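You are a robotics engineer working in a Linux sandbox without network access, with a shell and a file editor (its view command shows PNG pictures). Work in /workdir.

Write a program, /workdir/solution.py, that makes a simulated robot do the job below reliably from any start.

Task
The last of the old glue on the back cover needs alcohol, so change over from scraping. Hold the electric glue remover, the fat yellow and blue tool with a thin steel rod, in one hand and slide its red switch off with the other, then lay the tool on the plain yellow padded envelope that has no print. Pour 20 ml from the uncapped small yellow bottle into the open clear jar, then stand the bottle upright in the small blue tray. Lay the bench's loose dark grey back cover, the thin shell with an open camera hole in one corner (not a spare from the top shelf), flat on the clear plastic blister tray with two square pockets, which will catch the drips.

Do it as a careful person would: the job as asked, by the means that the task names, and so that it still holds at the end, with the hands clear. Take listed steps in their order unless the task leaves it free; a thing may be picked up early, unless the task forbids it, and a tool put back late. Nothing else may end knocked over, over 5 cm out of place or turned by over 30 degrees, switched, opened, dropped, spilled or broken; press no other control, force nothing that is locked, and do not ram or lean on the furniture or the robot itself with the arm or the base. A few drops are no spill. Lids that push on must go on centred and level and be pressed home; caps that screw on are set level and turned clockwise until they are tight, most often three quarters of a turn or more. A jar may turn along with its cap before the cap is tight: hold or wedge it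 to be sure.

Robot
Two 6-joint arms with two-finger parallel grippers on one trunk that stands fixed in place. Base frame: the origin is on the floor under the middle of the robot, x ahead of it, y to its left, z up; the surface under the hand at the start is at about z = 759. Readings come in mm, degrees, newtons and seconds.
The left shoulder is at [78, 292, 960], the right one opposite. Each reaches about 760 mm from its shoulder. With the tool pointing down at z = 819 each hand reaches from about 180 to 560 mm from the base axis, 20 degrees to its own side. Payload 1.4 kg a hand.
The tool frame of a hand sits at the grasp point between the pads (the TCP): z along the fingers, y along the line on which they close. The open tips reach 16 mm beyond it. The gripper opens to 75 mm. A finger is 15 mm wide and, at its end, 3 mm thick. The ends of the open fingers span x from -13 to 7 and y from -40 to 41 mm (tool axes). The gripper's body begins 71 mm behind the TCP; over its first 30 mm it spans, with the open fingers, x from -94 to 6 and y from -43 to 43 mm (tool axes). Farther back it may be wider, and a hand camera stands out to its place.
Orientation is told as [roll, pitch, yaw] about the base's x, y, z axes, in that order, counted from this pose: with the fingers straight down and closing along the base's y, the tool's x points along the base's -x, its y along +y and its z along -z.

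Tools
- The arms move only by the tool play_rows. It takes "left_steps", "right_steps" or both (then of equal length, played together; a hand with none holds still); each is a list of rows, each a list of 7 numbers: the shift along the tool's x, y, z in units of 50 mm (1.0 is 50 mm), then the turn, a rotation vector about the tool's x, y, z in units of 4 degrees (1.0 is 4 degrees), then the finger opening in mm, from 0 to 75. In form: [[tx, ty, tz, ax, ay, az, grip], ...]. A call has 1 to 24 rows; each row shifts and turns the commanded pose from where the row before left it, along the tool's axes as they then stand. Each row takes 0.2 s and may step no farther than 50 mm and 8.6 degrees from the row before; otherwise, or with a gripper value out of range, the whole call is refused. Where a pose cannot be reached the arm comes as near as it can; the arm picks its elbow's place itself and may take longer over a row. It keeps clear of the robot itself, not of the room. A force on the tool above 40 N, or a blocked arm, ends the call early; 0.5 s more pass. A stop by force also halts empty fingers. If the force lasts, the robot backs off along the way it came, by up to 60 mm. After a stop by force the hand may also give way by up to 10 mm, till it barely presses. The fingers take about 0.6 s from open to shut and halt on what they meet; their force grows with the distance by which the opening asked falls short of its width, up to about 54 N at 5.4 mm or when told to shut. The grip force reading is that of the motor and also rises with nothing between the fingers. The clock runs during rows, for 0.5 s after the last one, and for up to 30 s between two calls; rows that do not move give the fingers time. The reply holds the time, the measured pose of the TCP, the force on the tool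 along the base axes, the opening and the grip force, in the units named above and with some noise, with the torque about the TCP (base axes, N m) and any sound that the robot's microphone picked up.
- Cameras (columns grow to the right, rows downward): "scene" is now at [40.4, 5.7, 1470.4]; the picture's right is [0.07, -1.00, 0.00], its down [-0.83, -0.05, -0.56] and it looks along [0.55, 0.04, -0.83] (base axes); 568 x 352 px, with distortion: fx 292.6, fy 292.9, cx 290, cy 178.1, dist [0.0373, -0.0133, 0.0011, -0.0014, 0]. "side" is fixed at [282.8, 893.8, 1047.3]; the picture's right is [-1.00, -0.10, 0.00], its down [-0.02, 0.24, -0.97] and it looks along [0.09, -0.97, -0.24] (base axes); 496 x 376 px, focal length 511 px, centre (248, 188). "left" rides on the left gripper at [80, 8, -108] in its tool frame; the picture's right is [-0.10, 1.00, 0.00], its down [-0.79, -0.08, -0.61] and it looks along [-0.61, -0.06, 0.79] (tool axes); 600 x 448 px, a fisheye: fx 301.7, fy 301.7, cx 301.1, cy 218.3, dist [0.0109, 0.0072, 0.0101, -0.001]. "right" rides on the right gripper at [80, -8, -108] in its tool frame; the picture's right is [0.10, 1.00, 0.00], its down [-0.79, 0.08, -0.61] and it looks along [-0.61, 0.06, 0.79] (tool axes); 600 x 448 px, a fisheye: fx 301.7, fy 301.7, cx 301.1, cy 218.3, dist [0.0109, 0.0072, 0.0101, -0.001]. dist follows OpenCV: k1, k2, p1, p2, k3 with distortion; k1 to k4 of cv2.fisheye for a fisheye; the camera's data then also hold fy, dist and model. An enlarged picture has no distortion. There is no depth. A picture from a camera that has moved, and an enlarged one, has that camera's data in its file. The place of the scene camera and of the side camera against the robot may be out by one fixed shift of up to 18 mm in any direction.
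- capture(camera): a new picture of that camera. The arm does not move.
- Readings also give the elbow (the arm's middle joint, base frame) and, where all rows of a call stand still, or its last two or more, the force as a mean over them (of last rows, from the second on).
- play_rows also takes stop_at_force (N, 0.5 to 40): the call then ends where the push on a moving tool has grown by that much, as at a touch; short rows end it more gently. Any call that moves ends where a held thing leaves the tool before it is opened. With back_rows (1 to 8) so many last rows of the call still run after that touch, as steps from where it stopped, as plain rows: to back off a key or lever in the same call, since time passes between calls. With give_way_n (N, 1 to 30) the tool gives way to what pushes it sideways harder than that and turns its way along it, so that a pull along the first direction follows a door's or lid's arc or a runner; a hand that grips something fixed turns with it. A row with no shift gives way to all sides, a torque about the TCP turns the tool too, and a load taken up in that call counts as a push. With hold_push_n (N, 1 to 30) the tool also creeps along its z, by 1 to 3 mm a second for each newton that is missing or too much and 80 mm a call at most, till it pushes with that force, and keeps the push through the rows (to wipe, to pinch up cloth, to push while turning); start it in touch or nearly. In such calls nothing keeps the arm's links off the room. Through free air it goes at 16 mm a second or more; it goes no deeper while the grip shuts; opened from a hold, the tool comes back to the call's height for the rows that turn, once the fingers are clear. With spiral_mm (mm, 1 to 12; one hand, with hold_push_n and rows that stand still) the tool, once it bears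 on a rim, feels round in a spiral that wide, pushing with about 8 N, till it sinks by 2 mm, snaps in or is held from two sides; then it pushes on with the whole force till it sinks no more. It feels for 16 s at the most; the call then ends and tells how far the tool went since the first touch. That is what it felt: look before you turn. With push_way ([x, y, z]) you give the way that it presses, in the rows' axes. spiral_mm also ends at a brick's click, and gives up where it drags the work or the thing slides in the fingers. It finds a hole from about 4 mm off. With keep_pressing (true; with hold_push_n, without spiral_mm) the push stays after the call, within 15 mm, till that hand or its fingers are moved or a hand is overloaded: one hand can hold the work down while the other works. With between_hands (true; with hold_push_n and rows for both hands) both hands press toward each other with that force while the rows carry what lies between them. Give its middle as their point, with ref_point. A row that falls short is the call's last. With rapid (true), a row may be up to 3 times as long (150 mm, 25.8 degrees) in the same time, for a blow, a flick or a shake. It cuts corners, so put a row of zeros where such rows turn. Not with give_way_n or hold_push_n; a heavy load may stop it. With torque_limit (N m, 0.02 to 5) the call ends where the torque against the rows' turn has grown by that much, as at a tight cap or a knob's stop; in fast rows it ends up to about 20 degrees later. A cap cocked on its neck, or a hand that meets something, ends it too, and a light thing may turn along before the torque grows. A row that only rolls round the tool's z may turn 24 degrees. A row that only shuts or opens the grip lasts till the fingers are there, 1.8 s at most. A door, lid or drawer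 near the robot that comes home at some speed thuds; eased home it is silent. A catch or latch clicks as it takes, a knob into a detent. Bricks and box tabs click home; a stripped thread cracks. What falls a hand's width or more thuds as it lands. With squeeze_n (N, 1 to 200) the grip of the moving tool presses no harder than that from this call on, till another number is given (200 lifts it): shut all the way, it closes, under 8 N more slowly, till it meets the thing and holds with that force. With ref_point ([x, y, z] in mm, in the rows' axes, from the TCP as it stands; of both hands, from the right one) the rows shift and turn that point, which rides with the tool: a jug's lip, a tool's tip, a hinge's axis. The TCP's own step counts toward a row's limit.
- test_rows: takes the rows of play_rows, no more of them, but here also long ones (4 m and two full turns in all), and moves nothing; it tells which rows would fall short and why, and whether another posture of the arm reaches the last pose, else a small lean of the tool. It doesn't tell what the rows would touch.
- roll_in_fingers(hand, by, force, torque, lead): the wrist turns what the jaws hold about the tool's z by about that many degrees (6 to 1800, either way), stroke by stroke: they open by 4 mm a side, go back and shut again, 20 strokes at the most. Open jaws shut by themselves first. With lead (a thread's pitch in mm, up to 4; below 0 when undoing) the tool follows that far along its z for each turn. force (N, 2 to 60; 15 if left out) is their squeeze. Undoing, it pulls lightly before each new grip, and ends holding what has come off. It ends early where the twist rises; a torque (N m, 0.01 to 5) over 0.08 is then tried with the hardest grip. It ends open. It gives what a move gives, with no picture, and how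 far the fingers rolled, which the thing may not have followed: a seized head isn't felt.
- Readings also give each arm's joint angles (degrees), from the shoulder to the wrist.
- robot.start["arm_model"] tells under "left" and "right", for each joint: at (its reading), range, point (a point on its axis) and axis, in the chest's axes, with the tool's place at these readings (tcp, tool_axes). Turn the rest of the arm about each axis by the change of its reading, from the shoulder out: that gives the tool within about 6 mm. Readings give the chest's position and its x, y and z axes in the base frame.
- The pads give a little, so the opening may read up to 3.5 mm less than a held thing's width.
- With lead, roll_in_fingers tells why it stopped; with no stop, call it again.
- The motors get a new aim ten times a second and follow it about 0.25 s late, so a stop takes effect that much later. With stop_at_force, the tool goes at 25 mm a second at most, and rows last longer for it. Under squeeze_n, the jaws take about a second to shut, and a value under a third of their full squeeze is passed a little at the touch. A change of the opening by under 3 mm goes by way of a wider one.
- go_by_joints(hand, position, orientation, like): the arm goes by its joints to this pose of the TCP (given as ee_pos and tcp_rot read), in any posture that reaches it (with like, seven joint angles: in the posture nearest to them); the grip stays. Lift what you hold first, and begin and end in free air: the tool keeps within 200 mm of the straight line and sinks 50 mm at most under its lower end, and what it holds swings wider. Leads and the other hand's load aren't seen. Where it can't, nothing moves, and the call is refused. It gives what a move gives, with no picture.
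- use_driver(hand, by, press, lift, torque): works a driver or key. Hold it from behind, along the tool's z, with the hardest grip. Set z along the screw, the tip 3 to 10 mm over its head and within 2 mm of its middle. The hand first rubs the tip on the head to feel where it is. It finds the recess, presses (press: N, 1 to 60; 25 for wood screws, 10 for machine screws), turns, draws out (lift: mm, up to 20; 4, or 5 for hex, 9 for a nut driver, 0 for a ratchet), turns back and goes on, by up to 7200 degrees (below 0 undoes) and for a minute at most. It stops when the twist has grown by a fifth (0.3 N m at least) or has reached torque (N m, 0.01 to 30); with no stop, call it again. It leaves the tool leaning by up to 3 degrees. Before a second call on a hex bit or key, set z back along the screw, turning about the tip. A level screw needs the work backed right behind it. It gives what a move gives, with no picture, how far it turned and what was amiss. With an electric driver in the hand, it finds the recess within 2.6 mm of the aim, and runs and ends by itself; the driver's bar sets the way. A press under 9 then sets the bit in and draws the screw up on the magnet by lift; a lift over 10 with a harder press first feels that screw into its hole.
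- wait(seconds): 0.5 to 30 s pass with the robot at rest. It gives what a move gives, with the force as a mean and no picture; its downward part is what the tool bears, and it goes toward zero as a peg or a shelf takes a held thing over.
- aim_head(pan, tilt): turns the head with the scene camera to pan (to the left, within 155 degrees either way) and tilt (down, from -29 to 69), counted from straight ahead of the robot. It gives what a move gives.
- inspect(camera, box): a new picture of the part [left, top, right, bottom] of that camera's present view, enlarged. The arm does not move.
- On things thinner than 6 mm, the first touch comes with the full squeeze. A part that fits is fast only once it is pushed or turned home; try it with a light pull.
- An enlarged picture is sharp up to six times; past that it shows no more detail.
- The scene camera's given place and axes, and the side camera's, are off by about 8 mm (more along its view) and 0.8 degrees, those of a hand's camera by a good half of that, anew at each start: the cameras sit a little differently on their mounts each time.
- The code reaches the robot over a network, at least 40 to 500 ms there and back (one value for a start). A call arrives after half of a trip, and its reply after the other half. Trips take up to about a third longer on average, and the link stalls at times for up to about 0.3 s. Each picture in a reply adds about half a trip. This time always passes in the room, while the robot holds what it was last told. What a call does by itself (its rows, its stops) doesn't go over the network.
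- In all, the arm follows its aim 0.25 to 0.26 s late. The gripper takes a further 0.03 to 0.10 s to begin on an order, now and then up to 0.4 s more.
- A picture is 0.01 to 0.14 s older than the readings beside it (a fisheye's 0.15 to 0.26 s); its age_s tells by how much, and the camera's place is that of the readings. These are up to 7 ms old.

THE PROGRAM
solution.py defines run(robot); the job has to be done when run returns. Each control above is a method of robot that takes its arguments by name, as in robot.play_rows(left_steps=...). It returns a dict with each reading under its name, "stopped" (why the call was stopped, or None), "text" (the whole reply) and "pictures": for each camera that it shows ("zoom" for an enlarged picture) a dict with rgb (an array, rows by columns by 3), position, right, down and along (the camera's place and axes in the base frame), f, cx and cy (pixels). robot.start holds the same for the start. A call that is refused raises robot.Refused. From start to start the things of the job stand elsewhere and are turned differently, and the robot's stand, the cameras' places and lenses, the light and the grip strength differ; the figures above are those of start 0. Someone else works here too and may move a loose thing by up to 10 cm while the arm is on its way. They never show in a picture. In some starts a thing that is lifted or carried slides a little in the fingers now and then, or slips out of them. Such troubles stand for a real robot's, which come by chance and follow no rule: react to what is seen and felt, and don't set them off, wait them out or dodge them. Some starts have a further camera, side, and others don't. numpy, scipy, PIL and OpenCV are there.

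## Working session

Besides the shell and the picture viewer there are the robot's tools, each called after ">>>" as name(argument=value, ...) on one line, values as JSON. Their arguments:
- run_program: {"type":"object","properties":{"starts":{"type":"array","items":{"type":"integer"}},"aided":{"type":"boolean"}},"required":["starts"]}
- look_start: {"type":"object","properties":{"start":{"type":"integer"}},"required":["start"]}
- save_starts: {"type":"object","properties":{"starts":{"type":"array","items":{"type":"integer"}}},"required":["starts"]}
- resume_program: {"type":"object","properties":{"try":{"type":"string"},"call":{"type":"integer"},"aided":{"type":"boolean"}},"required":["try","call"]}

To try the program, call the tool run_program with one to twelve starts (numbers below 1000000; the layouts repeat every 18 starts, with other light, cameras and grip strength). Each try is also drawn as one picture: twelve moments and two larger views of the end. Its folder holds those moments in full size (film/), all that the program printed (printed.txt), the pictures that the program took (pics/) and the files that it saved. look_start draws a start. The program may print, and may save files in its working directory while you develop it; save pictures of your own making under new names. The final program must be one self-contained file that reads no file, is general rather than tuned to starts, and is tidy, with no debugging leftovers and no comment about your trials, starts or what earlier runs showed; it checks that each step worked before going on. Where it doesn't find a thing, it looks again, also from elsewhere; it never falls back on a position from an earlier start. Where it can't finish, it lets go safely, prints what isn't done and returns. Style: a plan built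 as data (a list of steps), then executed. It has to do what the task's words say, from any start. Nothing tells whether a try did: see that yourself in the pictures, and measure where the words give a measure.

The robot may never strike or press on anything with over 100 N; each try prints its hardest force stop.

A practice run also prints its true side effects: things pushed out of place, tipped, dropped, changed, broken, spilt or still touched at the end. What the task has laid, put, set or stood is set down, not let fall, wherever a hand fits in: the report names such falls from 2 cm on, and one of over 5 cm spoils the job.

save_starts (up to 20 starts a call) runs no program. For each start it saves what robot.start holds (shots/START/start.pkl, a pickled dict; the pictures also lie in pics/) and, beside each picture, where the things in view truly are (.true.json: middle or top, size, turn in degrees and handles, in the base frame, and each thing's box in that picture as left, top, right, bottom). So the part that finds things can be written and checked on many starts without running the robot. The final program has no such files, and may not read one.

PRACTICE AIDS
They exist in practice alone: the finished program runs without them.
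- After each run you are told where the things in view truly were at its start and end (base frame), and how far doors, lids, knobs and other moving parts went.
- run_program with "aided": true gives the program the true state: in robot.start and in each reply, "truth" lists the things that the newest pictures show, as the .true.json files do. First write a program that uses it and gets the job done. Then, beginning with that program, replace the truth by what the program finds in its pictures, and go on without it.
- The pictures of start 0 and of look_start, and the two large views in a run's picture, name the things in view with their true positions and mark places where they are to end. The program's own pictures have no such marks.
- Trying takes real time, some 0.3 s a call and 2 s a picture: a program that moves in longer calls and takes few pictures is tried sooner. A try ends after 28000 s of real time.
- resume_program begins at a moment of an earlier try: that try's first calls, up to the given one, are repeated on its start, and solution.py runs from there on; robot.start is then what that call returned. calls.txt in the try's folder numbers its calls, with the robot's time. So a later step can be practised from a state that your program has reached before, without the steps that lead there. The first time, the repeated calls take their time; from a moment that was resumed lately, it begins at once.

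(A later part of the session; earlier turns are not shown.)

```bash
cd /workdir; ls; ls dev; wc -l dev/[a-f]_*.py dev/dbg.py; cat dev/a_geom.py dev/b_arm.py
```

```text
dev
pics
runs
shots
solution.py
start0
tl.py
a_geom.py
b_arm.py
c_vision.py
d_shapes.py
dbg.py
ds.py
e_job.py
f_plan.py
f_test.py
fitbox.py
lib0.py
mk.sh
mont.py
old
p1.py
p2.py
p3.py
sim.py
sm.py
t.py
t10.py
t11.py
t12.py
t13.py
t14.py
t15.py
t16.py
t2.py
t3.py
t4.py
t5.py
t6.py
t7.py
t8.py
t9.py
v.py
vt.py
   73 dev/a_geom.py
  161 dev/b_arm.py
  277 dev/c_vision.py
   66 dev/d_shapes.py
  533 dev/e_job.py
   51 dev/f_plan.py
   17 dev/f_test.py
   80 dev/dbg.py
 1258 total
from collections import namedtuple

import cv2
import numpy as np
from scipy.spatial import ConvexHull
from scipy.spatial.distance import cdist
from scipy.spatial.transform import Rotation

TABLE = 759.0


class Trouble(Exception):
    """A step cannot be finished."""


# ---------------------------------------------------------------- poses (4 x 4, mm and degrees)

def shift(x=0.0, y=0.0, z=0.0):
    pose = np.eye(4)
    pose[:3, 3] = x, y, z
    return pose


def turn(x=0.0, y=0.0, z=0.0):
    pose = np.eye(4)
    pose[:3, :3] = cv2.Rodrigues(np.radians([x, y, z]))[0]
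    return pose


def place(pose):
    return pose[..., :3, 3]


def turning(pose):
    return Rotation.from_matrix(pose[:3, :3]).as_rotvec(degrees=True)


def heading(pose):
    return np.degrees(np.arctan2(pose[1, 0], pose[0, 0]))


def carry(pose, points):
    return np.asarray(points, float) @ np.swapaxes(pose[..., :3, :3], -1, -2) + (
        place(pose) if pose.ndim == 2 else place(pose)[:, None])


def put(pose, point):
    """The same orientation at another place."""
    return shift(*(np.asarray(point) - place(pose))) @ pose


def upright(pose):
    return shift(*place(pose)) @ turn(z=heading(pose))


def unit(vectors):
    return vectors / (np.linalg.norm(vectors, axis=-1, keepdims=True) + 1e-9)


def straight(start, end, step=20.0, swing=6.0):
    """Poses along the straight way from start to end, without the start."""
    way, angle = place(end) - place(start), turning(inv(start) @ end)
    count = int(np.ceil(max(np.linalg.norm(way) / step, np.linalg.norm(angle) / swing, 1e-6)))
    return [shift(*way * k) @ start @ turn(*angle * k) for k in np.arange(1, count + 1) / count]


def downward(yaw=0.0, lean=0.0):
    """Fingers down, leaning toward the yaw direction; a negative lean lifts the camera."""
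    return turn(z=yaw) @ turn(y=-lean) @ DOWN


inv, norm = np.linalg.inv, np.linalg.norm
DOWN, UP = np.diag([-1.0, 1.0, -1.0, 1.0]), np.array([0.0, 0.0, 1.0])


# ---------------------------------------------------------------- arms

UPPER_ARM, FOREARM, CRANK, WRIST_LINK = 264.0, 252.2, 13.76, 74.0
WRIST = np.array([-44.0, 0.0, -166.4])      # where the last two joint axes meet, tool frame
LIMITS = np.array([(-80, -40, 26, -85, -76, -115), (80, 120, 168, 85, 76, 115)])
DEEPEST = 18.0                              # how far below its expected height a surface is felt for
FINGER = np.array([(5, 16, 3), (-6, 16, 3), (-20, -3, 6), (-35, -22, 9), (-48, -35, 16), (-60, -45, 20),
                   (-77, -52, 25), (-94, -55, 26), (-94, -68, 26), (-44, -68, 26), (6, -68, 26),
                   (6, -55, 26), (6, -38, 17), (6, -18, 8), (6, 0, 5)], float)    # x, z, thickness


def hand_spheres(opening, side):
    """The gripper as rows of x, y, z, radius in the tool frame."""
    rows = [(x, s * (opening / 2 + t * outer), z, 0) for x, z, t in FINGER for s in (-1, 1) for outer in (0, 1)]
    rows += [(x, y, z, 0) for x in (6, -19, -44, -69, -94) for y in (-43, -21, 0, 21, 43) for z in (-72, -90)]
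    rows += [(-44, 0, -105, 31), (-44, 0, -135, 31), (-44, 0, -166, 42), (-84, 0, -100, 16),
             (80, 8 * side, -108, 18), (50, 6 * side, -110, 8), (20, 4 * side, -112, 8)]
    return np.array(rows, float)


class Arm:
    def __init__(self, link, name):
        self.link, self.name = link, name
        self.side = 1 if name == "left" else -1
        self.shoulder = np.array(link.reading["chest position"]) + [60, 300 * self.side, 0]
        self.bias = np.eye(4)                # the hand's true turn against its reading, as the camera shows it
        self.aim = self.pose
        self.opening = 75.0

    @property
    def pose(self):
        reading = self.link.reading
        roll, pitch, yaw = reading[self.name + "_tcp_rot"]
        return shift(*reading[self.name + "_ee_pos"]) @ turn(z=yaw) @ turn(y=pitch) @ turn(x=roll) @ DOWN @ self.bias

    @property
    def width(self):
        return self.link.reading[self.name + "_gripper_width"]

    def level_by(self, seen):
        """Correct the hand's tilt by a thing that is known to stand level; returns the thing's corrected pose."""
        before = self.pose
        correction = inv(before) @ put(turn(*np.degrees(np.cross(seen[:3, 2], [0, 0, 1]))) @ before, place(before))
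        self.bias, self.aim = self.bias @ correction, self.aim @ correction
        return upright(self.pose @ inv(before) @ seen)

    def joints(self, poses):
        """Joint angles with the elbow up: azimuth, shoulder, elbow, wrist pitch, wrist swing, roll."""
        poses = poses @ inv(self.bias)
        x, z = poses[..., :3, 0], poses[..., :3, 2]
        way = place(poses) + poses[..., :3, :3] @ WRIST - self.shoulder
        out = unit(way * [1, 1, 0])
        across = np.cross([0, 0, 1], out)
        pitch = np.arctan2((z * out).sum(-1), z[..., 2]) % (2 * np.pi)
        swing = np.arcsin(np.clip((z * across).sum(-1), -1, 1))
        plain = np.cos(pitch)[..., None] * out - np.sin(pitch)[..., None] * [0, 0, 1]
        roll = np.arctan2((np.cross(plain, x) * z).sum(-1), (plain * x).sum(-1))
        reach = (way * out).sum(-1) - 20 - WRIST_LINK * np.sin(pitch)
        rise = way[..., 2] - WRIST_LINK * np.cos(pitch)
        bend = np.arccos(np.clip((reach ** 2 + rise ** 2 - UPPER_ARM ** 2 - FOREARM ** 2)
                                 / (2 * UPPER_ARM * FOREARM), -1, 1))
        upper = np.arctan2(reach, rise) - np.arctan2(FOREARM * np.sin(bend), UPPER_ARM + FOREARM * np.cos(bend))
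        elbow = bend + np.radians(CRANK)
        azimuth = np.arctan2(out[..., 1], out[..., 0])
        return np.degrees(np.stack([azimuth, upper, elbow, pitch - upper - elbow, swing, roll], -1))

    def forward(self, q):
        pose = shift(*self.shoulder) @ turn(z=q[0]) @ shift(x=20) @ turn(y=q[1]) @ shift(z=UPPER_ARM)
        pose = pose @ turn(y=q[2] - CRANK) @ shift(z=FOREARM) @ turn(y=q[3] + CRANK) @ shift(z=WRIST_LINK)
        return pose @ turn(x=-q[4]) @ turn(z=q[5]) @ shift(*-WRIST) @ self.bias

    def slack(self, poses):
        """Degrees left to the nearest joint limit or stretched posture."""
        q = self.joints(np.asarray(poses))
        return np.minimum(q - LIMITS[0], LIMITS[1] - q).min(-1)

    def spheres(self, poses, load):
        """Centres (poses x n x 3) and radii of hand, load, wrist and forearm."""
        own = np.vstack([hand_spheres(self.opening, self.side), load])
        q = np.radians(self.joints(poses))
        out = np.stack([np.cos(q[:, 0]), np.sin(q[:, 0]), 0 * q[:, 0]], -1)

        def along(angle):
            return np.sin(angle)[:, None] * out + np.cos(angle)[:, None] * [0, 0, 1]
        elbow = self.shoulder + 20 * out + UPPER_ARM * along(q[:, 1])
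        fore = FOREARM * along(q[:, 1] + q[:, 2] - np.radians(CRANK))
        links = np.stack([elbow + k * fore for k in (0, 0.25, 0.5, 0.75, 1)], 1)
        return np.concatenate([carry(poses, own[:, :3]), links], 1), np.r_[own[:, 3], [50] * 5]

    def arc(self, start, end, step):
        """Poses along the way by joints from start to end, without the start."""
        first, last = np.clip(self.joints(np.array([start, end])), *LIMITS)
        count = int(max(norm(place(end) - place(start)) / step, abs(last - first).max() / step * 5)) + 1
        return [self.forward(first + (last - first) * k / count) for k in range(1, count + 1)]

    def follow(self, path, opening=None, **options):
        """Play the poses, one a row. Returns False where the arm was stopped or fell short."""
        if opening is not None:
            self.opening = float(opening)
        path = [pose for before, after in zip([self.aim, *path], path) for pose in straight(before, after, 48, 8.4)]
        for first in range(0, len(path), 24):
            rows = []
            for pose in path[first:first + 24]:
                step, self.aim = self.bias @ inv(self.aim) @ pose @ inv(self.bias), pose
                rows.append([*map(float, place(step) / 50), *map(float, turning(step) / 4), self.opening])
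            reply = self.link.call("play_rows", **{self.name + "_steps": rows}, **options)
            if reply["stopped"] or "short" in reply["text"]:
                self.aim = self.pose
                return False
        return True

    def move(self, goal, step=20.0, **options):
        return self.follow(straight(self.aim, goal, step, step / 3), **options)

    def grip(self, opening, **options):
        self.follow([self.aim] * 3, opening, **options)

    def toward(self, goal, share):
        """The aim that takes the hand this share of the way from where it reads to the goal."""
        gap, angle = place(goal) - place(self.pose), turning(goal @ inv(self.pose))
        return put(turn(*share * angle) @ self.aim, place(self.aim) + share * gap)

    def settle(self, goal, within=1.5, step=15.0, tries=6):
        """Go to the goal and take out what the soft joints leave between it and the reading."""
        for _ in range(tries):
            if norm(place(goal) - place(self.pose)) < within and norm(turning(goal @ inv(self.pose))) < 0.6 * within:
                break
            if not self.move(self.toward(goal, 0.9), step):
                break
        return norm(place(goal) - place(self.pose)) < 3 * within + 2

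    def lower(self, goal, press=4.0, up=UP):
        """Sink in short steps until the hand rests on something; returns how far above the goal that is."""
        height, lost, moving = (place(self.pose) - place(goal)) @ up, 0.0, False
        for _ in range(30):
            if height < -DEEPEST or lost >= (press if moving else 22):
                break
            step, aim = np.clip(height / 2.5, 2.0, 10.0), self.toward(goal, 0.6 * (height > 3))
            if not self.move(shift(*up * ((place(self.aim) - place(aim)) @ up - step)) @ aim, 6):
                break
            sunk = height - (place(self.pose) - place(goal)) @ up
            height, moving = height - sunk, moving or sunk > 0.6 * step
            lost = lost + step - sunk if sunk < 0.4 * step else 0.0
        return height


class Link:
    """The robot and its newest readings."""

    def __init__(self, robot):
        self.robot, self.reading = robot, dict(robot.start)

    def call(self, control, **arguments):
        try:
            reply = getattr(self.robot, control)(**arguments)
        except self.robot.Refused as refusal:
            raise Trouble(f"{control} was refused: {refusal}")
        self.reading.update(reply)
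        return reply
```

```bash
cd /workdir/dev; cat c_vision.py d_shapes.py
```

```text
# ---------------------------------------------------------------- pictures and shapes

def rounded(length, width, radius, z=0.0, x=0.0, y=0.0):
    """A closed, level outline with round corners."""
    angles = (np.arange(49) + 0.5) * np.pi / 24
    circle = np.stack([np.cos(angles), np.sin(angles)], 1)
    flat = radius * circle + np.sign(circle) * [length / 2 - radius, width / 2 - radius] + [x, y]
    return np.c_[flat, np.full(49, z)]


def ring(radius, z):
    return rounded(2 * radius, 2 * radius, radius, z)


def area(length, width, z, x=0.0, y=0.0):
    """Points that fill a level rectangle."""
    xs, ys = (np.linspace(-size / 2, size / 2, int(np.clip(size / 3, 2, 12))) for size in (length, width))
    return np.array([(x + a, y + b, z) for a in xs for b in ys])


def dotted(line, spacing=2.0):
    """Evenly spaced points on a polyline, each with its direction: rows of six numbers."""
    line = np.asarray(line, float)
    lengths = np.r_[0, np.cumsum(norm(np.diff(line, axis=0), axis=1))]
    marks = np.linspace(0, lengths[-1], int(lengths[-1] / spacing) + 2)
    dots = np.stack([np.interp(marks, lengths, line[:, k]) for k in range(3)], 1)
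    return np.c_[(dots[1:] + dots[:-1]) / 2, unit(np.diff(dots, axis=0))]


def ramp(values, low, high):
    return np.clip((values - low) / (high - low), 0, 1)


def edge_field(rgb, smooth):
    """Per pixel, the squared colour gradient as a complex number (two channels)."""
    lab = cv2.GaussianBlur(cv2.cvtColor(rgb, cv2.COLOR_RGB2Lab), (0, 0), 0.8) * np.float32([1, 1.3, 1.3])
    gx, gy = (cv2.Sobel(lab, -1, k, 1 - k, scale=0.125) for k in (1, 0))
    return cv2.GaussianBlur(np.dstack([(gx * gx - gy * gy).sum(2), 2 * (gx * gy).sum(2)]), (0, 0), smooth)


def tint(rgb, colour):
    """How well each pixel of a white-balanced picture has the colour, from 0 to 1."""
    hue, sat, value = cv2.split(cv2.cvtColor(rgb, cv2.COLOR_RGB2HSV))
    if colour in HUES:
        middle, spread, least = HUES[colour]
        return ramp(abs((hue - middle + 180) % 360 - 180), spread + 4, spread) * ramp(sat, least - 0.1, least) * ramp(
            value, 0.12, 0.2)
    if colour == "slate":
        return ramp((rgb[..., 2] - rgb[..., 0]) / (value + 0.05), 0.03, 0.1) * ramp(sat, 0.55, 0.45)
    if colour == "pale":
        return ramp(value, 0.5, 0.62) * ramp(sat, 0.45, 0.35)
    if colour == "glint":
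        peaks = cv2.morphologyEx(value, cv2.MORPH_TOPHAT, np.ones((7, 7))) * ramp(sat, 0.35, 0.2)
        return ramp(cv2.GaussianBlur(peaks, (0, 0), 3), 0.015, 0.05)
    return ramp(value, 0.24, 0.16)


HUES = {"yellow": (49, 11, 0.5), "blue": (224, 20, 0.5), "red": (356, 10, 0.6)}     # hue, spread, saturation


class View:
    """A picture without distortion, with the pose of its camera."""

    def __init__(self, rgb, pose, focal, centre):
        self.rgb, self.pose, self.focal, self.centre = np.clip(rgb, 0, 1).astype(np.float32), pose, focal, centre
        self.clear = np.ones(rgb.shape[:2], np.float32)
        self.edges = edge_field(self.rgb, 1.2)

    def pixels(self, points):
        local = carry(inv(self.pose), points)
        return self.centre + self.focal * local[..., :2] / np.maximum(local[..., 2:], 5.0)

    def hide(self, points):
        """Ignore the part of the picture behind the convex hull of the points."""
        hull = cv2.convexHull(np.clip(self.pixels(points), -3e4, 3e4).astype(np.int32))
        cv2.fillConvexPoly(self.clear, hull, 0)
        cv2.polylines(self.clear, [hull], True, 0, 9)

    @staticmethod
    def sample(image, pixels):
        return cv2.remap(image, np.float32(pixels).reshape(len(pixels), -1, 2), None, cv2.INTER_LINEAR)

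    def profiles(self, dots, offsets):
        """Edge strength (0 to 1) across each dot at the offsets (mm), with pixels, normals and scale."""
        at = self.pixels(dots[:, :3])
        normal = unit(self.pixels(dots[:, :3] + 0.1 * dots[:, 3:]) - at)[:, ::-1] * [1, -1]
        scale = self.focal / np.maximum(carry(inv(self.pose), dots[:, :3])[:, 2], 5.0)
        across = at[:, None] + (scale[:, None] * normal)[:, None] * offsets[:, None]
        square = np.stack([normal[:, 0] ** 2 - normal[:, 1] ** 2, 2 * normal[:, 0] * normal[:, 1]], 1)
        field = self.sample(self.edges, across)
        power = 3 * (field * square[:, None]).sum(-1) - 2 * norm(field, axis=-1)
        slope = np.sqrt(np.maximum(power, 0))
        return slope / (slope + 1.5) * self.sample(self.clear, across), at, normal, scale


def stitched(views):
    """One view out of several enlargements of the same camera."""
    focal = min(view.focal for view in views)
    corners = np.array([(corner - view.centre) * focal / view.focal
                        for view in views for corner in (0, view.rgb.shape[1::-1])])
    centre, (columns, rows) = -corners.min(0), np.ptp(corners, axis=0).astype(int)
    rgb = np.zeros((rows, columns, 3), np.float32)
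    for view in views:
        scale = focal / view.focal
        cv2.warpAffine(view.rgb, np.c_[scale * np.eye(2), centre - scale * view.centre], (columns, rows), rgb,
                       borderMode=cv2.BORDER_TRANSPARENT)
    return View(rgb, views[0].pose, focal, centre)


class Camera:
    """Takes enlarged, white-balanced pictures. A hand's camera rides on its arm."""

    def __init__(self, link, name, picture, arm=None):
        self.link, self.name, self.arm, self.gain = link, name, arm, None
        self.focal, self.centre = picture["f"], np.array([picture["cx"], picture["cy"]])
        self.size = np.array(picture["rgb"].shape[1::-1])
        pose = shift(*picture["position"])
        pose[:3, :3] = Rotation.from_matrix(np.array([picture[k] for k in ("right", "down", "along")]).T).as_matrix()
        self.seat = inv(arm.pose) @ pose if arm else pose

    @property
    def pose(self):
        return self.arm.pose @ self.seat if self.arm else self.seat

    def pixels(self, local):
        """Roughly where points, given in the camera's axes, lie in the whole picture."""
        angle = np.arctan2(norm(local[..., :2], axis=-1), local[..., 2])[..., None]
        return self.centre + self.focal * unit(local[..., :2]) * (angle if self.arm else np.tan(angle.clip(0, 1.4)))

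    def share_seen(self, hands, points, blockers):
        """For each pose of the hand, how much of the points is in the picture and not behind the blockers."""
        clear = np.zeros(self.size[::-1], np.uint8)
        cv2.circle(clear, tuple(map(int, self.centre)), int(self.focal), 1, -1)
        clear[:6] = clear[-6:] = clear[:, :6] = clear[:, -6:] = 0
        for blocker in blockers:
            cv2.fillConvexPoly(clear, cv2.convexHull(self.pixels(carry(inv(self.seat), blocker)).astype(np.int32)), 0)
        return View.sample(clear, self.pixels(carry(inv(hands @ self.seat), points))).mean(1)

    def view(self, points, margin=0.0):
        """An enlargement of the part of the picture that holds the points, with at most 4 pixels to the mm."""
        spread = margin * np.vstack([np.diag([1, 1, 0.3]), np.diag([-1, -1, -0.3])])
        local = carry(inv(self.pose), (points[:, None] + spread).reshape(-1, 3))
        at = self.pixels(local)
        if self.arm:
            at = np.clip(at, self.centre - 0.85 * self.focal, self.centre + 0.85 * self.focal)
        low = np.clip(at.min(0), 0, self.size - 60)
        high = np.clip(at.max(0), low + 60, self.size)
        picture = self.link.call("inspect", camera=self.name, box=[int(v) for v in (*low, *high)])["pictures"]["zoom"]
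        rgb = picture["rgb"] / 255.0
        if self.gain is None:
            bright = rgb.max(2)
            self.gain = 0.38 / np.median(rgb[(rgb.min(2) > 0.7 * bright) & (bright > np.percentile(bright, 35))], 0)
        scale = min(1.0, 4 * max(local[:, 2].mean(), 100) / picture["f"])
        rgb = cv2.resize(rgb * self.gain, None, fx=scale, fy=scale, interpolation=cv2.INTER_AREA)
        return View(rgb, self.pose, scale * picture["f"], scale * np.array([picture["cx"], picture["cy"]]) - 0.5)


class Shape:
    """What a thing looks like, with the origin in the middle of its foot.

    lines are always visible, bands lie on the first solid, solids are convex and show their outline;
    patches are (colour, weight, points); the shape repeats after `turns` degrees (0 if round);
    extra points only count for keeping clear of things.
    """

    def __init__(self, radius, height, turns, lines=(), bands=(), solids=(), patches=(), extra=()):
        self.radius, self.height, self.turns, self.solids, self.patches = radius, height, turns, solids, patches
        self.lines, self.bands = (np.vstack([np.zeros((0, 6))] + [dotted(line) for line in group])
                                  for group in (lines, bands))
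        self.points = np.vstack([self.lines[::3, :3], *(solid[::2] for solid in solids)])
        self.bulk = np.vstack([self.points[::3], *extra])

    def dots(self, pose, view):
        """The edges that the view should show of the thing at this pose, in the base frame."""
        eye, parts = place(inv(pose) @ view.pose), [self.lines]
        if len(self.bands):
            hull = ConvexHull(self.solids[0]).equations
            outward = hull[(self.bands[:, :3] @ hull[:, :3].T + hull[:, 3]).argmax(1), :3]
            parts.append(self.bands[(outward * unit(eye - self.bands[:, :3])).sum(1) > 0.2])
        for solid in self.solids:
            corners = cv2.convexHull(np.float32(view.pixels(carry(pose, solid))), returnPoints=False)[:, 0]
            parts.append(dotted(solid[np.r_[corners, corners[0]]]))
        dots = np.vstack(parts)
        return np.c_[carry(pose, dots[:, :3]), dots[:, 3:] @ pose[:3, :3].T]

    def search(self, view, guess, reach, swing, count):
        """Likely (score, pose) within reach (x, y) and swing of the guess, from the view flattened layer by layer."""
        cell, pad = 2.0, int(self.radius / 2) + 14
        xs, ys = (cell * np.arange(-(size // cell) - pad, size // cell + pad + 1) for size in np.broadcast_to(reach, 2))
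        fine = np.dstack(np.meshgrid(*(v[0] + cell * (np.arange(2 * len(v)) / 2 - 0.25) for v in (xs, ys))))

        def layer(image, z, measure):
            pixels = view.pixels(carry(guess, np.dstack([fine, np.full(fine.shape[:2], z)])))
            clear = cv2.erode(view.sample(view.clear, pixels), np.ones((5, 5)))
            return [cv2.GaussianBlur(cv2.resize(part * clear, (len(xs), len(ys)), interpolation=cv2.INTER_AREA),
                                     (0, 0), 0.9) for part in cv2.split(measure(view.sample(image, pixels)))]

        def directions(rgb):
            field = edge_field(rgb, 1.0)
            return field / (norm(field, axis=2, keepdims=True) + 1.0)

        terms = [(layer(tint(view.rgb, colour), points[:, 2].mean(), np.asarray)[0], points, weight / len(points), None)
                 for colour, weight, points in self.patches]
        levels = np.round(self.lines[:, 2] / 6)
        for dots in (self.lines[levels == level] for level in np.unique(levels)):
            parts = layer(cv2.GaussianBlur(view.rgb, (0, 0), 0.7), dots[:, 2].mean(), directions)
            terms += [(part, dots, 2 / len(self.lines), wave) for part, wave in zip(parts, (np.cos, np.sin))]
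        best, best_yaw = np.full((len(ys), len(xs)), -9.0, np.float32), np.zeros((len(ys), len(xs)))
        swing = min(swing, self.turns / 2)
        for yaw in np.arange(-swing, max(swing, 1), 5):
            score = 0
            for image, points, weight, wave in terms:
                if wave:
                    weight = weight * wave(2 * (np.arctan2(points[:, 4], points[:, 3]) + np.radians(yaw + 90)))
                cells = np.round(carry(turn(z=yaw), points[:, :3]) / cell).astype(int) + pad
                kernel = np.zeros((2 * pad + 1, 2 * pad + 1), np.float32)
                np.add.at(kernel, (cells[:, 1], cells[:, 0]), weight)
                score = score + cv2.filter2D(image, -1, kernel, borderType=cv2.BORDER_CONSTANT)
            best_yaw[score > best], best = yaw, np.maximum(best, score)
        best, best_yaw, found = best[pad:-pad, pad:-pad].copy(), best_yaw[pad:-pad, pad:-pad], []
        for _ in range(count):
            row, column = np.unravel_index(best.argmax(), best.shape)
            pose = guess @ shift(xs[column + pad], ys[row + pad]) @ turn(z=best_yaw[row, column])
            found.append((best[row, column], pose))
            cv2.circle(best, (int(column), int(row)), 6, -9.0, -1)
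        return found

    def find(self, view, guess, reach, swing=180, depths=(-0.06, 0, 0.06)):
        """The best pose near the guess and its merit; depths are the changes of distance to try, as fractions."""
        ray = place(guess) - place(view.pose)
        found = [item for depth in depths for item in self.search(view, shift(*ray * depth) @ guess, reach, swing, 4)]
        poses = [self.fit(view, pose) for _, pose in sorted(found, key=lambda item: -item[0])[:5]]
        return max(((pose, self.merit(view, pose)) for pose in poses), key=lambda item: item[1])

    def fit(self, view, start, doubt=(30, 30, 10, 3, 3, 20), first=4.0):
        """Lay the edges on the picture's; doubt tells how far the start may be off (mm, degrees, own axes)."""
        doubt, state = np.array(doubt, float), np.zeros(6)

        def posed(values):
            return start @ shift(*values[:3]) @ turn(*values[3:])

        for spread in np.repeat(np.geomspace(first, 0.5, 6), 2):
            pose, offsets = posed(state), spread * np.linspace(-2.2, 2.2, 45)
            dots = self.dots(pose, view)
            strength, at, normal, scale = view.profiles(dots, offsets)
            peaks = strength * (strength >= np.maximum(np.roll(strength, 1, 1), np.roll(strength, -1, 1)))
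            peaks = peaks[:, 1:-1] ** 2 * np.exp(-(offsets[1:-1] / spread) ** 2 / 2)
            gaps, trust = offsets[1:-1][peaks.argmax(1)], ramp(peaks.max(1), 0.02, 0.3)
            own = carry(inv(pose), dots[:, :3])
            slopes = np.stack([((view.pixels(carry(posed(state + nudge), own)) - at) * normal).sum(1) / scale / 0.01
                               for nudge in 0.01 * np.eye(6)], 1)
            step = np.zeros(6)
            for _ in range(4):
                weights = trust / (1 + ((gaps - slopes @ step) / (0.5 * spread)) ** 2) / (2 * spread ** 2)
                step = np.linalg.solve(slopes.T * weights @ slopes + np.diag(doubt ** -2),
                                       slopes.T @ (weights * gaps) - state / doubt ** 2)
            state += step
        return posed(state)

    def sharpness(self, view, pose):
        """The mean strength of the picture's edges right under the shape's."""
        return view.profiles(self.dots(pose, view), np.zeros(1))[0].mean()

    def merit(self, view, pose):
        """From 0 to 1: how much of the edges and colours the view confirms at this pose."""
        strength, at, _, scale = view.profiles(self.dots(pose, view), np.linspace(-0.7, 0.7, 9))
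        seen = view.sample(view.clear, at)[:, 0]
        edges = ramp(strength.max(1), 0.25, 0.45) @ seen / max(seen.sum(), 0.55 * len(seen))
        agree = total = 1e-6
        for colour, weight, points in self.patches:
            at = view.pixels(carry(pose, points))
            seen, has = (view.sample(image, at)[:, 0] for image in (view.clear, tint(view.rgb, colour)))
            agree += abs(weight) * np.mean(seen * (has if weight > 0 else 1 - has))
            total += abs(weight) * np.mean(seen)
        return edges * agree / total


def girdle(x, scale=1.0):
    """The glue remover's cross-section at x; its rod points along +x."""
    circle = ring(1.0, 0.0)[:, :2]
    section = np.sign(circle) * abs(circle) ** 0.7 * [17.7, 12.3] * scale
    return np.c_[np.full(len(section), x), section[:, 0], section[:, 1] + 12.5]


def fingertips(opening):
    """The outline of both fingers as the hand's own camera sees it, tool frame."""
    inner = np.array([(-35.6, 0, -22), (-26.4, 0, -6), (-20.4, 0, 3), (-14, 0, 10), (-8.6, 0, 16), (-6, 0, 17),
                      (-1.5, 0, 17)])
    outer = np.array([(6, 0.9, 11.3), (6, 2.4, 6.3), (6, 4.3, -5), (6, 6, -14.3), (6, 13.3, -31.7)])
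    return Shape(0, 0, 0, lines=[(line + [0, opening / 2, 0]) * [1, s, 1] for line in (inner, outer) for s in (-1, 1)])


def front_arc(radius, z):
    """The part of a ring that faces +x."""
    angles = np.radians(np.arange(-70, 71, 5))
    return np.c_[radius * np.cos(angles), radius * np.sin(angles), np.full(len(angles), z)]


def jar_shape(line):
    """The clear jar, with one more line that shows in it."""
    wall = [ring(27.6, 0), ring(30, 3.5), ring(30, 46), ring(27.9, 53), ring(27.9, 64)]
    return Shape(30, 64, 0, lines=[ring(27.9, 64), ring(25.8, 64), line], solids=[np.vstack(wall)])


def tool_shape(roll):
    """The glue remover as it lies when rolled about its rod; at 0 the switch is on top."""
    own = shift(z=-carry(turn(x=roll), girdle(0) - [0, 0, 12.5])[:, 2].min()) @ turn(x=roll) @ shift(z=-12.5)
    body = [girdle(x, scale) for x, scale in ((-50.5, 0.25), (-48, 0.66), (-43, 0.93), (-36, 1),
                                              (36, 1), (43, 0.93), (48, 0.78), (50.5, 0.59))]
    slot = [rounded(16.4, 9.3, 0.5, 25, -4.1), [(-14, -7.3, 24.5), (7, -7.3, 24.5)]]
    skin = dotted(girdle(0))
    skin = skin[carry(turn(x=roll), skin[:, 3:])[:, 1] < -0.7, :3]
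    blue, yellow = skin[:, 1] < -9, (skin[:, 1] > 6) | (skin[:, 1] > -6) & (skin[:, 2] < 12)
    zones = [("blue", 1, skin[blue], (-10, -3, 4)), ("yellow", 1.5, skin[yellow], (-41, -10, -3, 4)),
             ("pale", 1, skin, (12, 20, 28, 36))]
    return Shape(55, 36 if roll % 180 else 25, 360, lines=[] if roll else slot,
                 bands=[carry(own, line) for line in [girdle(x) for x in (-36, -13.8, 7, 39)] + slot * bool(roll)],
                 solids=[carry(own, np.vstack(body))], extra=[carry(own, (x, 0, 12.5)) for x in (70, 85, 100, 113)],
                 patches=[(colour, weight, carry(own, np.vstack([part + [x, 0, 0] for x in xs])))
                          for colour, weight, part, xs in zones if len(part)])


JAR_RADIUS, FIRST_LEVEL = 28.17, 26.5       # of the liquid in the jar
TOOL_SHAPES = {roll: tool_shape(roll) for roll in (0, 65, -65, 115, -115, 180)}
SHAPES = {
    "envelope": Shape(98, 3, 180, lines=[rounded(92, 172, 1, 2)],
                      patches=[("yellow", 1, area(80, 160, 2)), ("yellow", -1, rounded(104, 184, 4, 2))]),
    "cover": Shape(87, 2, 360, lines=[rounded(73, 158, 9, 1.5), rounded(28.3, 39.5, 7, 1.5, -16.3, 52.7)],
                   patches=[("slate", 0.4, area(62, 100, 2, 0, -22)), ("slate", -0.1, area(18, 28, 2, -16, 53))]),
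    "blister": Shape(100, 4, 360, lines=[rounded(103, 170, 6, 1), rounded(87, 155, 9, 2.9),
                                         rounded(36, 32.5, 3, 2.9, 4, 36), rounded(34, 34, 3, 2.9, 6, -24)],
                     patches=[("glint", 0.5, rounded(72, 130, 5, 3))]),
    "tray": Shape(49, 12, 180, lines=[rounded(80, 56, 6, 12), rounded(74, 50, 3, 12)],
                  patches=[("blue", 1, area(70, 46, 8)), ("blue", -0.5, rounded(100, 76, 10, 8))]),
    "jar": jar_shape(ring(JAR_RADIUS, FIRST_LEVEL)),
    "bottle": Shape(18, 95, 0, lines=[ring(8.7, 95)], solids=[np.vstack([ring(17.5, 0), ring(18, 66), ring(14.5, 72)])],
                    patches=[("yellow", 1, ring(15, 10)), ("yellow", 1, ring(15, 65))]),
    "cap": Shape(13, 49, 0, solids=[np.vstack([ring(13, 0), ring(13, 22)])],
                 patches=[("dark", 1, ring(7, 12)), ("dark", -1, ring(36, 12))]),
    "tool": TOOL_SHAPES[0],
}
```

```bash
cd /workdir/dev; sed -n 1,270p e_job.py
```

```text
# ---------------------------------------------------------------- how each thing is handled

ROUND = [turn(z=yaw) for yaw in range(0, 360, 10)]
OBSTACLES = ("jar", "bottle", "tray", "cap", "tool")
Handling = namedtuple("Handling", "grips opening width near")
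HANDLING = {    # the TCP's poses in the thing's frame, best first; opening before and in the grip; height of last look
    "tool": Handling([shift(-28, 0, 20) @ downward(0, lean) for lean in (35, 40, 30, 45, 25, 20)], 60, 35, 28),
    "bottle": Handling([shift(z=53) @ downward(0, -33)], 75, 35, 35),
    "cover": Handling([shift(17, 51) @ downward(yaw, lean) @ shift(z=-16) for lean in (0, 12, -12, 24, -24)
                       for yaw in (90, -90)], 58, 38, 22),
}
Support = namedtuple("Support", "rests leeway")
SUPPORTS = {    # the poses in which a thing may lie on it, best first; how far off the middle (x, y) and how high
    "envelope": Support([turn(z=way + skew) @ shift(-12, 0, 3) for skew in (0, 15, -15) for way in (90, -90)],
                        (25, 50, 18)),
    "tray": Support([shift(z=2) @ pose for pose in ROUND], (23, 11, 7)),
    "blister": Support([turn(z=way) @ shift(z=4) for way in (0, 180)], (16, 20, 18)),
}
SWITCH_FRONT, SWITCH_TRAVEL = np.array([4.0, 0.0, 25.0]), 6.0       # while it is on, in the glue remover's frame
POURS = [(way, spin) for spin in (40, -40, 25, -25, 0) for way in range(0, 360, 15)]
POUR_TILTS = (0, 45, 70, 95)


def pouring(way, spin, tilt):
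    """The bottle's pose in the jar's frame, tilted with its lip over the opening."""
    lip = SHAPES["jar"].height + np.interp(tilt, (0, 30, 45, 60, 85), (125, 100, 72, 48, 30))
    return turn(z=way) @ shift(-5, 0, lip) @ turn(y=tilt) @ shift(-9, 0, -95) @ turn(z=180 + spin)


def gaps_between(first, second):
    """For each pose of the first set of spheres, the least gap to any pose of the second."""
    (centres, radii), (others, sizes) = first, second
    gaps = cdist(centres.reshape(-1, 3), others.reshape(-1, 3)) - np.tile(sizes, len(others))
    return (gaps.min(1).reshape(len(centres), -1) - radii).min(1)


# ---------------------------------------------------------------- moving and looking

class Bench:
    """Knows where the things are, finds them, and moves the hands among them."""

    def __init__(self, robot):
        self.link = Link(robot)
        self.arms = [Arm(self.link, name) for name in ("left", "right")]
        self.cameras = {arm: Camera(self.link, arm.name, robot.start["pictures"][arm.name], arm) for arm in self.arms}
        self.scene = None
        self.things, self.shapes = {}, dict(SHAPES)     # by name: its pose, and what it looks like at present
        self.missing, self.fallen = set(), set()        # names of what was searched for in vain, or left the hand
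        self.held = self.hand = self.seat = None        # what is held, by which arm, and its pose in the tool frame

    def other(self, arm):
        return self.arms[arm is self.arms[0]]

    def load(self, arm):
        """What the arm holds, as rows of x, y, z, radius in the tool frame."""
        points = carry(self.seat, SHAPES[self.held].bulk) if arm is self.hand else np.zeros((0, 3))
        return np.c_[points, np.zeros(len(points))]

    def gaps(self, name, spheres):
        """For each pose of the spheres, the least gap to the thing."""
        (centres, radii), foot = spheres, place(self.things[name])
        out = norm(centres[..., :2] - foot[:2], axis=-1) - self.shapes[name].radius
        up = centres[..., 2] - foot[2] - self.shapes[name].height
        return (np.where((out > 0) & (up > 0), np.hypot(out, up), np.maximum(out, up)) - radii).min(1)

    def room(self, spheres, spare=None):
        """For each pose of the spheres, the least gap to the things or the robot's platform."""
        centres, radii = spheres
        platform = (np.maximum(centres[..., 0] - 150, centres[..., 2] - 900) - radii)[:, radii < 50].min(1)
        names = set(OBSTACLES) & set(self.things) - {spare, self.held}
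        return np.min([platform] + [self.gaps(name, spheres) for name in names], 0)

    def ease(self, arm, ways, spare=None):
        """For each way (a row of poses): 1 if it is well within reach and clear of things, below 0 if it is not."""
        poses = np.reshape(ways, (-1, 4, 4))
        ease = np.minimum(arm.slack(poses) / 12, self.room(arm.spheres(poses, self.load(arm)), spare) / 30)
        return ease.reshape(len(ways), -1).min(1).clip(max=1)

    def choose(self, arm, goals, spare=None):
        """The index of the best goal that can be come down to; of many, one that leaves the wrist near its middle."""
        ease = self.ease(arm, [[goal, shift(z=60) @ goal] for goal in goals], spare)
        if ease.max() < -0.2:
            raise Trouble("there is no clear way within reach")
        cost = abs(arm.joints(np.array(goals))[:, 3:]).max(1) if len(goals) > 12 else 20 * np.arange(len(goals))
        return (ease - cost / 1000).argmax()

    def travel(self, arm, goal):
        """Go up, across above the things, and down to the goal."""
        own, other = np.vstack([hand_spheres(arm.opening, arm.side), self.load(arm)]), self.other(arm)
        step, routes = 25 if arm is self.hand else 40, []
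        for height in (130, 170, 210, 90, 0) if norm(place(goal) - place(arm.aim)) > 90 else (0, 130):
            tops = [shift(z=max(0, TABLE + height - (carry(pose, own[:, :3])[:, 2] - own[:, 3]).min())) @ pose
                    for pose in (arm.aim, goal)]
            stops = [arm.aim] + [top for top, end in zip(tops, (arm.aim, goal)) if not np.allclose(top, end)] + [goal]
            route = [pose for start, end in zip(stops, stops[1:]) for pose in arm.arc(start, end, step)]
            spheres = arm.spheres(np.array(route), self.load(arm))
            beside = gaps_between(spheres, other.spheres(other.pose[None], self.load(other)))
            routes.append((min(self.room(spheres).min(), beside.min() - 10, 30), route))
        if not arm.follow(max(routes, key=lambda item: item[0])[1]):
            raise Trouble(f"the {arm.name} arm was stopped on its way")

    def park(self, *arms):
        for arm in arms:
            goal = shift(260, 470 * arm.side, 985) @ downward(10 * arm.side)
            if norm(place(goal) - place(arm.aim)) > 20:
                self.travel(arm, goal)

    def blockers(self, arm, load=True):
        """What hides a part of the hand camera's picture, as groups of points in the tool frame."""
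        fingers = hand_spheres(arm.width, arm.side)[:4 * len(FINGER), :3]
        groups = [fingers[fingers[:, 1] * s > 0] for s in (-1, 1)]
        groups.append(np.array([(x, y, -70) for x in (6, -94) for y in (-43, 43)], float))
        return groups + ([carry(self.seat, SHAPES[self.held].points)] if load and arm is self.hand else [])

    def view(self, arm, points, margin, load=True):
        view = self.cameras[arm].view(points, margin)
        for group in self.blockers(arm, load):
            view.hide(carry(arm.pose, group))
        return view

    def outline(self, name):
        return carry(self.things[name], self.shapes[name].points)

    def prepare(self):
        """Move the hands out of the picture, find where their cameras sit by the fingers, and find the things."""
        self.park(*self.arms)
        for arm, camera in self.cameras.items():
            shape, view = fingertips(arm.width), camera.view(carry(arm.pose, area(130, 130, 0)))
            seen = shape.fit(view, arm.pose, (4, 4, 4, 0.4, 0.4, 0.4))
            if shape.merit(view, seen) > 0.75:
                camera.seat = inv(seen) @ camera.pose
        self.link.call("aim_head", pan=0, tilt=58)
        self.scene = Camera(self.link, "scene", self.link.call("capture", camera="scene")["pictures"]["scene"])
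        self.scene.view(area(200, 700, TABLE, 380))
        self.survey(list(SHAPES))

    def match(self, name, view, *search):
        """The thing's best pose in the view, its merit and its shape; a fallen glue remover may lie any way up."""
        shapes = TOOL_SHAPES.values() if name == "tool" and name in self.fallen else [self.shapes[name]]
        return max(((*shape.find(view, *search), shape) for shape in shapes), key=lambda item: item[1])

    def survey(self, names):
        """Look for the things on the whole bench with the scene camera."""
        view = stitched([self.scene.view(area(330, 390, TABLE, x, y)) for x in (310, 620) for y in (-340, 20, 380)])
        for name in SHAPES:
            if name in names:
                pose, merit, shape = self.match(name, view, shift(450, 30, TABLE), (320, 500), 180, (0,))
                ray = place(pose) - place(view.pose)
                if merit > 0.5:
                    self.things[name] = upright(shift(*ray * (TABLE - place(pose)[2]) / ray[2]) @ pose)
                    self.shapes[name] = shape
            if name in ("envelope", "tool") and name in self.things and name != self.held:
                view.hide(self.outline(name))

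    def sweep(self, name):
        """Look for the thing on the whole bench with the cameras of the free hands."""
        for arm in (arm for arm in self.arms if arm is not self.hand):
            self.park(self.other(arm))
            for x, y in ((330, 330), (480, 330), (480, 80), (330, 80)):
                self.travel(arm, shift(x, y * arm.side, 990) @ downward(0, -15))
                self.things[name] = shift(x, y * arm.side, TABLE)
                if self.spot(arm, name, 170, least=0.75):
                    return self.park(arm)
                del self.things[name]
        self.missing.add(name)

    def need(self, *names):
        """Search for those of the things whose place is not known."""
        for name in names:
            if name not in self.things and name not in self.missing:
                self.park(*self.arms)
                self.survey([name])
                if name not in self.things:
                    self.sweep(name)
            if name not in self.things:
                raise Trouble(f"the {name} is not to be seen")

    def spot(self, arm, name, reach, swing=180, least=0.65, under=None):
        """Look for the thing, which may lie under another, from where the hand is, and note where it stands."""
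        view = self.view(arm, self.outline(name), reach)
        if under:
            view.hide(self.outline(under))
        pose, merit, shape = self.match(name, view, self.things[name], reach, swing)
        if merit < least or pose[2, 2] < 0.95:
            return False
        sure = merit > 0.75 and name not in self.fallen
        self.things[name], self.shapes[name] = arm.level_by(pose) if sure else upright(pose), shape
        return True

    def vantages(self, arm, name, goal):
        """Poses above the goal from which the hand's camera sees the thing, best first."""
        back, aside = unit(goal[:3, 0] * [1, 1, 0]), goal[:3, 1]
        poses = np.array([shift(*x * back + y * aside + [0, 0, up]) @ goal @ turn(y=nod) for up in (90, 130)
                          for nod in (0, -20, 20) for x in (0, 50, -50, 100) for y in (0, 60, -60)])
        seen = self.cameras[arm].share_seen(poses, self.outline(name), self.blockers(arm))
        lowest = arm.spheres(poses, self.load(arm))[0][..., 2].min(1)
        far = norm(place(poses) - place(goal), axis=1) + 200 * norm(poses[:, :3, 2] - goal[:3, 2], axis=1)
        score = seen + 2 * self.ease(arm, poses[:, None]).clip(max=0.7) + ramp(lowest - TABLE, 0, 110) - far / 600
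        return poses[np.argsort(-score)]

    def look(self, arm, name, goal):
        """Find the thing with the hand's camera: nearby, farther around, then from elsewhere."""
        vantages = self.vantages(arm, name, goal)
        elsewhere = vantages[norm(place(vantages) - place(vantages[0]), axis=1) > 70]
        for vantage in (vantages[0], elsewhere[0]):
            self.travel(arm, vantage)
            if self.spot(arm, name, 45, 30) or self.spot(arm, name, 130):
                return
        del self.things[name]
        raise Trouble(f"the {name} is not where it was seen")

    def check_hold(self):
        """Measure how the held thing sits in the fingers; raises where it has left them."""
        arm, name, shape = self.hand, self.held, SHAPES[self.held]
        guess = arm.pose @ self.seat
        if abs(arm.width - HANDLING[name].width) > 12:
            self.things[name] = put(upright(guess), [*place(guess)[:2], TABLE])
            self.held = self.hand = None
            self.fallen.add(name)
            arm.grip(75)
            raise Trouble(f"the {name} is not in the hand")
        view = self.view(arm, carry(guess, shape.points), 15, load=False)
        pose = shape.fit(view, guess, (4, 4, 4, 5, 5, 5))
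        merit = shape.merit(view, pose)
        if merit < 0.75:
            pose, merit = max((pose, merit), shape.find(view, guess, 25, 20), key=lambda item: item[1])
        if merit > 0.6:
            self.seat = inv(arm.pose) @ pose


class Gauge:
    """Reads the level in the jar from the side, through the camera of a hand at rest."""
    shape, arc = jar_shape(front_arc(28.05, 3)), dotted(front_arc(JAR_RADIUS, 0))

    def __init__(self, camera, jar):
        eye = place(inv(jar) @ camera.pose)
        self.camera, self.jar = camera, jar @ turn(z=np.degrees(np.arctan2(eye[1], eye[0])))
        self.level, self.sharpness = FIRST_LEVEL, 1.0

    def track(self, view):
        """Follow the jar as the hand creeps; its double wall allows near misses, so start afresh when in doubt."""
        jar, ray = self.shape.fit(view, self.jar, (1, 1, 1, 0.2, 0.2, 0.1), 1.0), place(self.jar) - place(view.pose)
        if self.shape.sharpness(view, jar) < 0.85 * self.sharpness:
            starts = [shift(*ray * depth) @ self.jar @ shift(0, y, z)
                      for depth in (-0.04, 0, 0.04) for y in (-1, 1) for z in (-2, 0, 2)]
            jar = max((self.shape.fit(view, start, (30, 30, 20, 3, 3, 0.1), 1.5) for start in starts),
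                      key=lambda pose: self.shape.sharpness(view, pose))
            self.sharpness = max(self.shape.sharpness(view, jar), 0.4)
        return jar

    def read(self):
        """The volume in ml up to the clearest level line on the jar's near wall."""
        for _ in range(3):
            view = self.camera.view(carry(self.jar, self.shape.points), 10)
            jar, heights = self.track(view), np.arange(self.level - 2.5, 54, 0.1)
            dots = np.vstack([self.arc + [0, 0, z, 0, 0, 0] for z in heights])
            strength = view.profiles(np.c_[carry(jar, dots[:, :3]), dots[:, 3:] @ jar[:3, :3].T], np.zeros(1))[0]
            strength = strength.reshape(len(heights), -1).mean(1)
            if min(strength.max(), self.shape.sharpness(view, jar)) > 0.3:
                top = (strength - 0.85 * strength.max()).clip(min=0) * (abs(heights - heights[strength.argmax()]) < 0.7)
                self.jar, self.level = jar, top @ heights / top.sum()
                return np.pi * JAR_RADIUS ** 2 * self.level / 1000
        raise Trouble("the level in the jar cannot be read")


# ---------------------------------------------------------------- the steps

class Job(Bench):
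```

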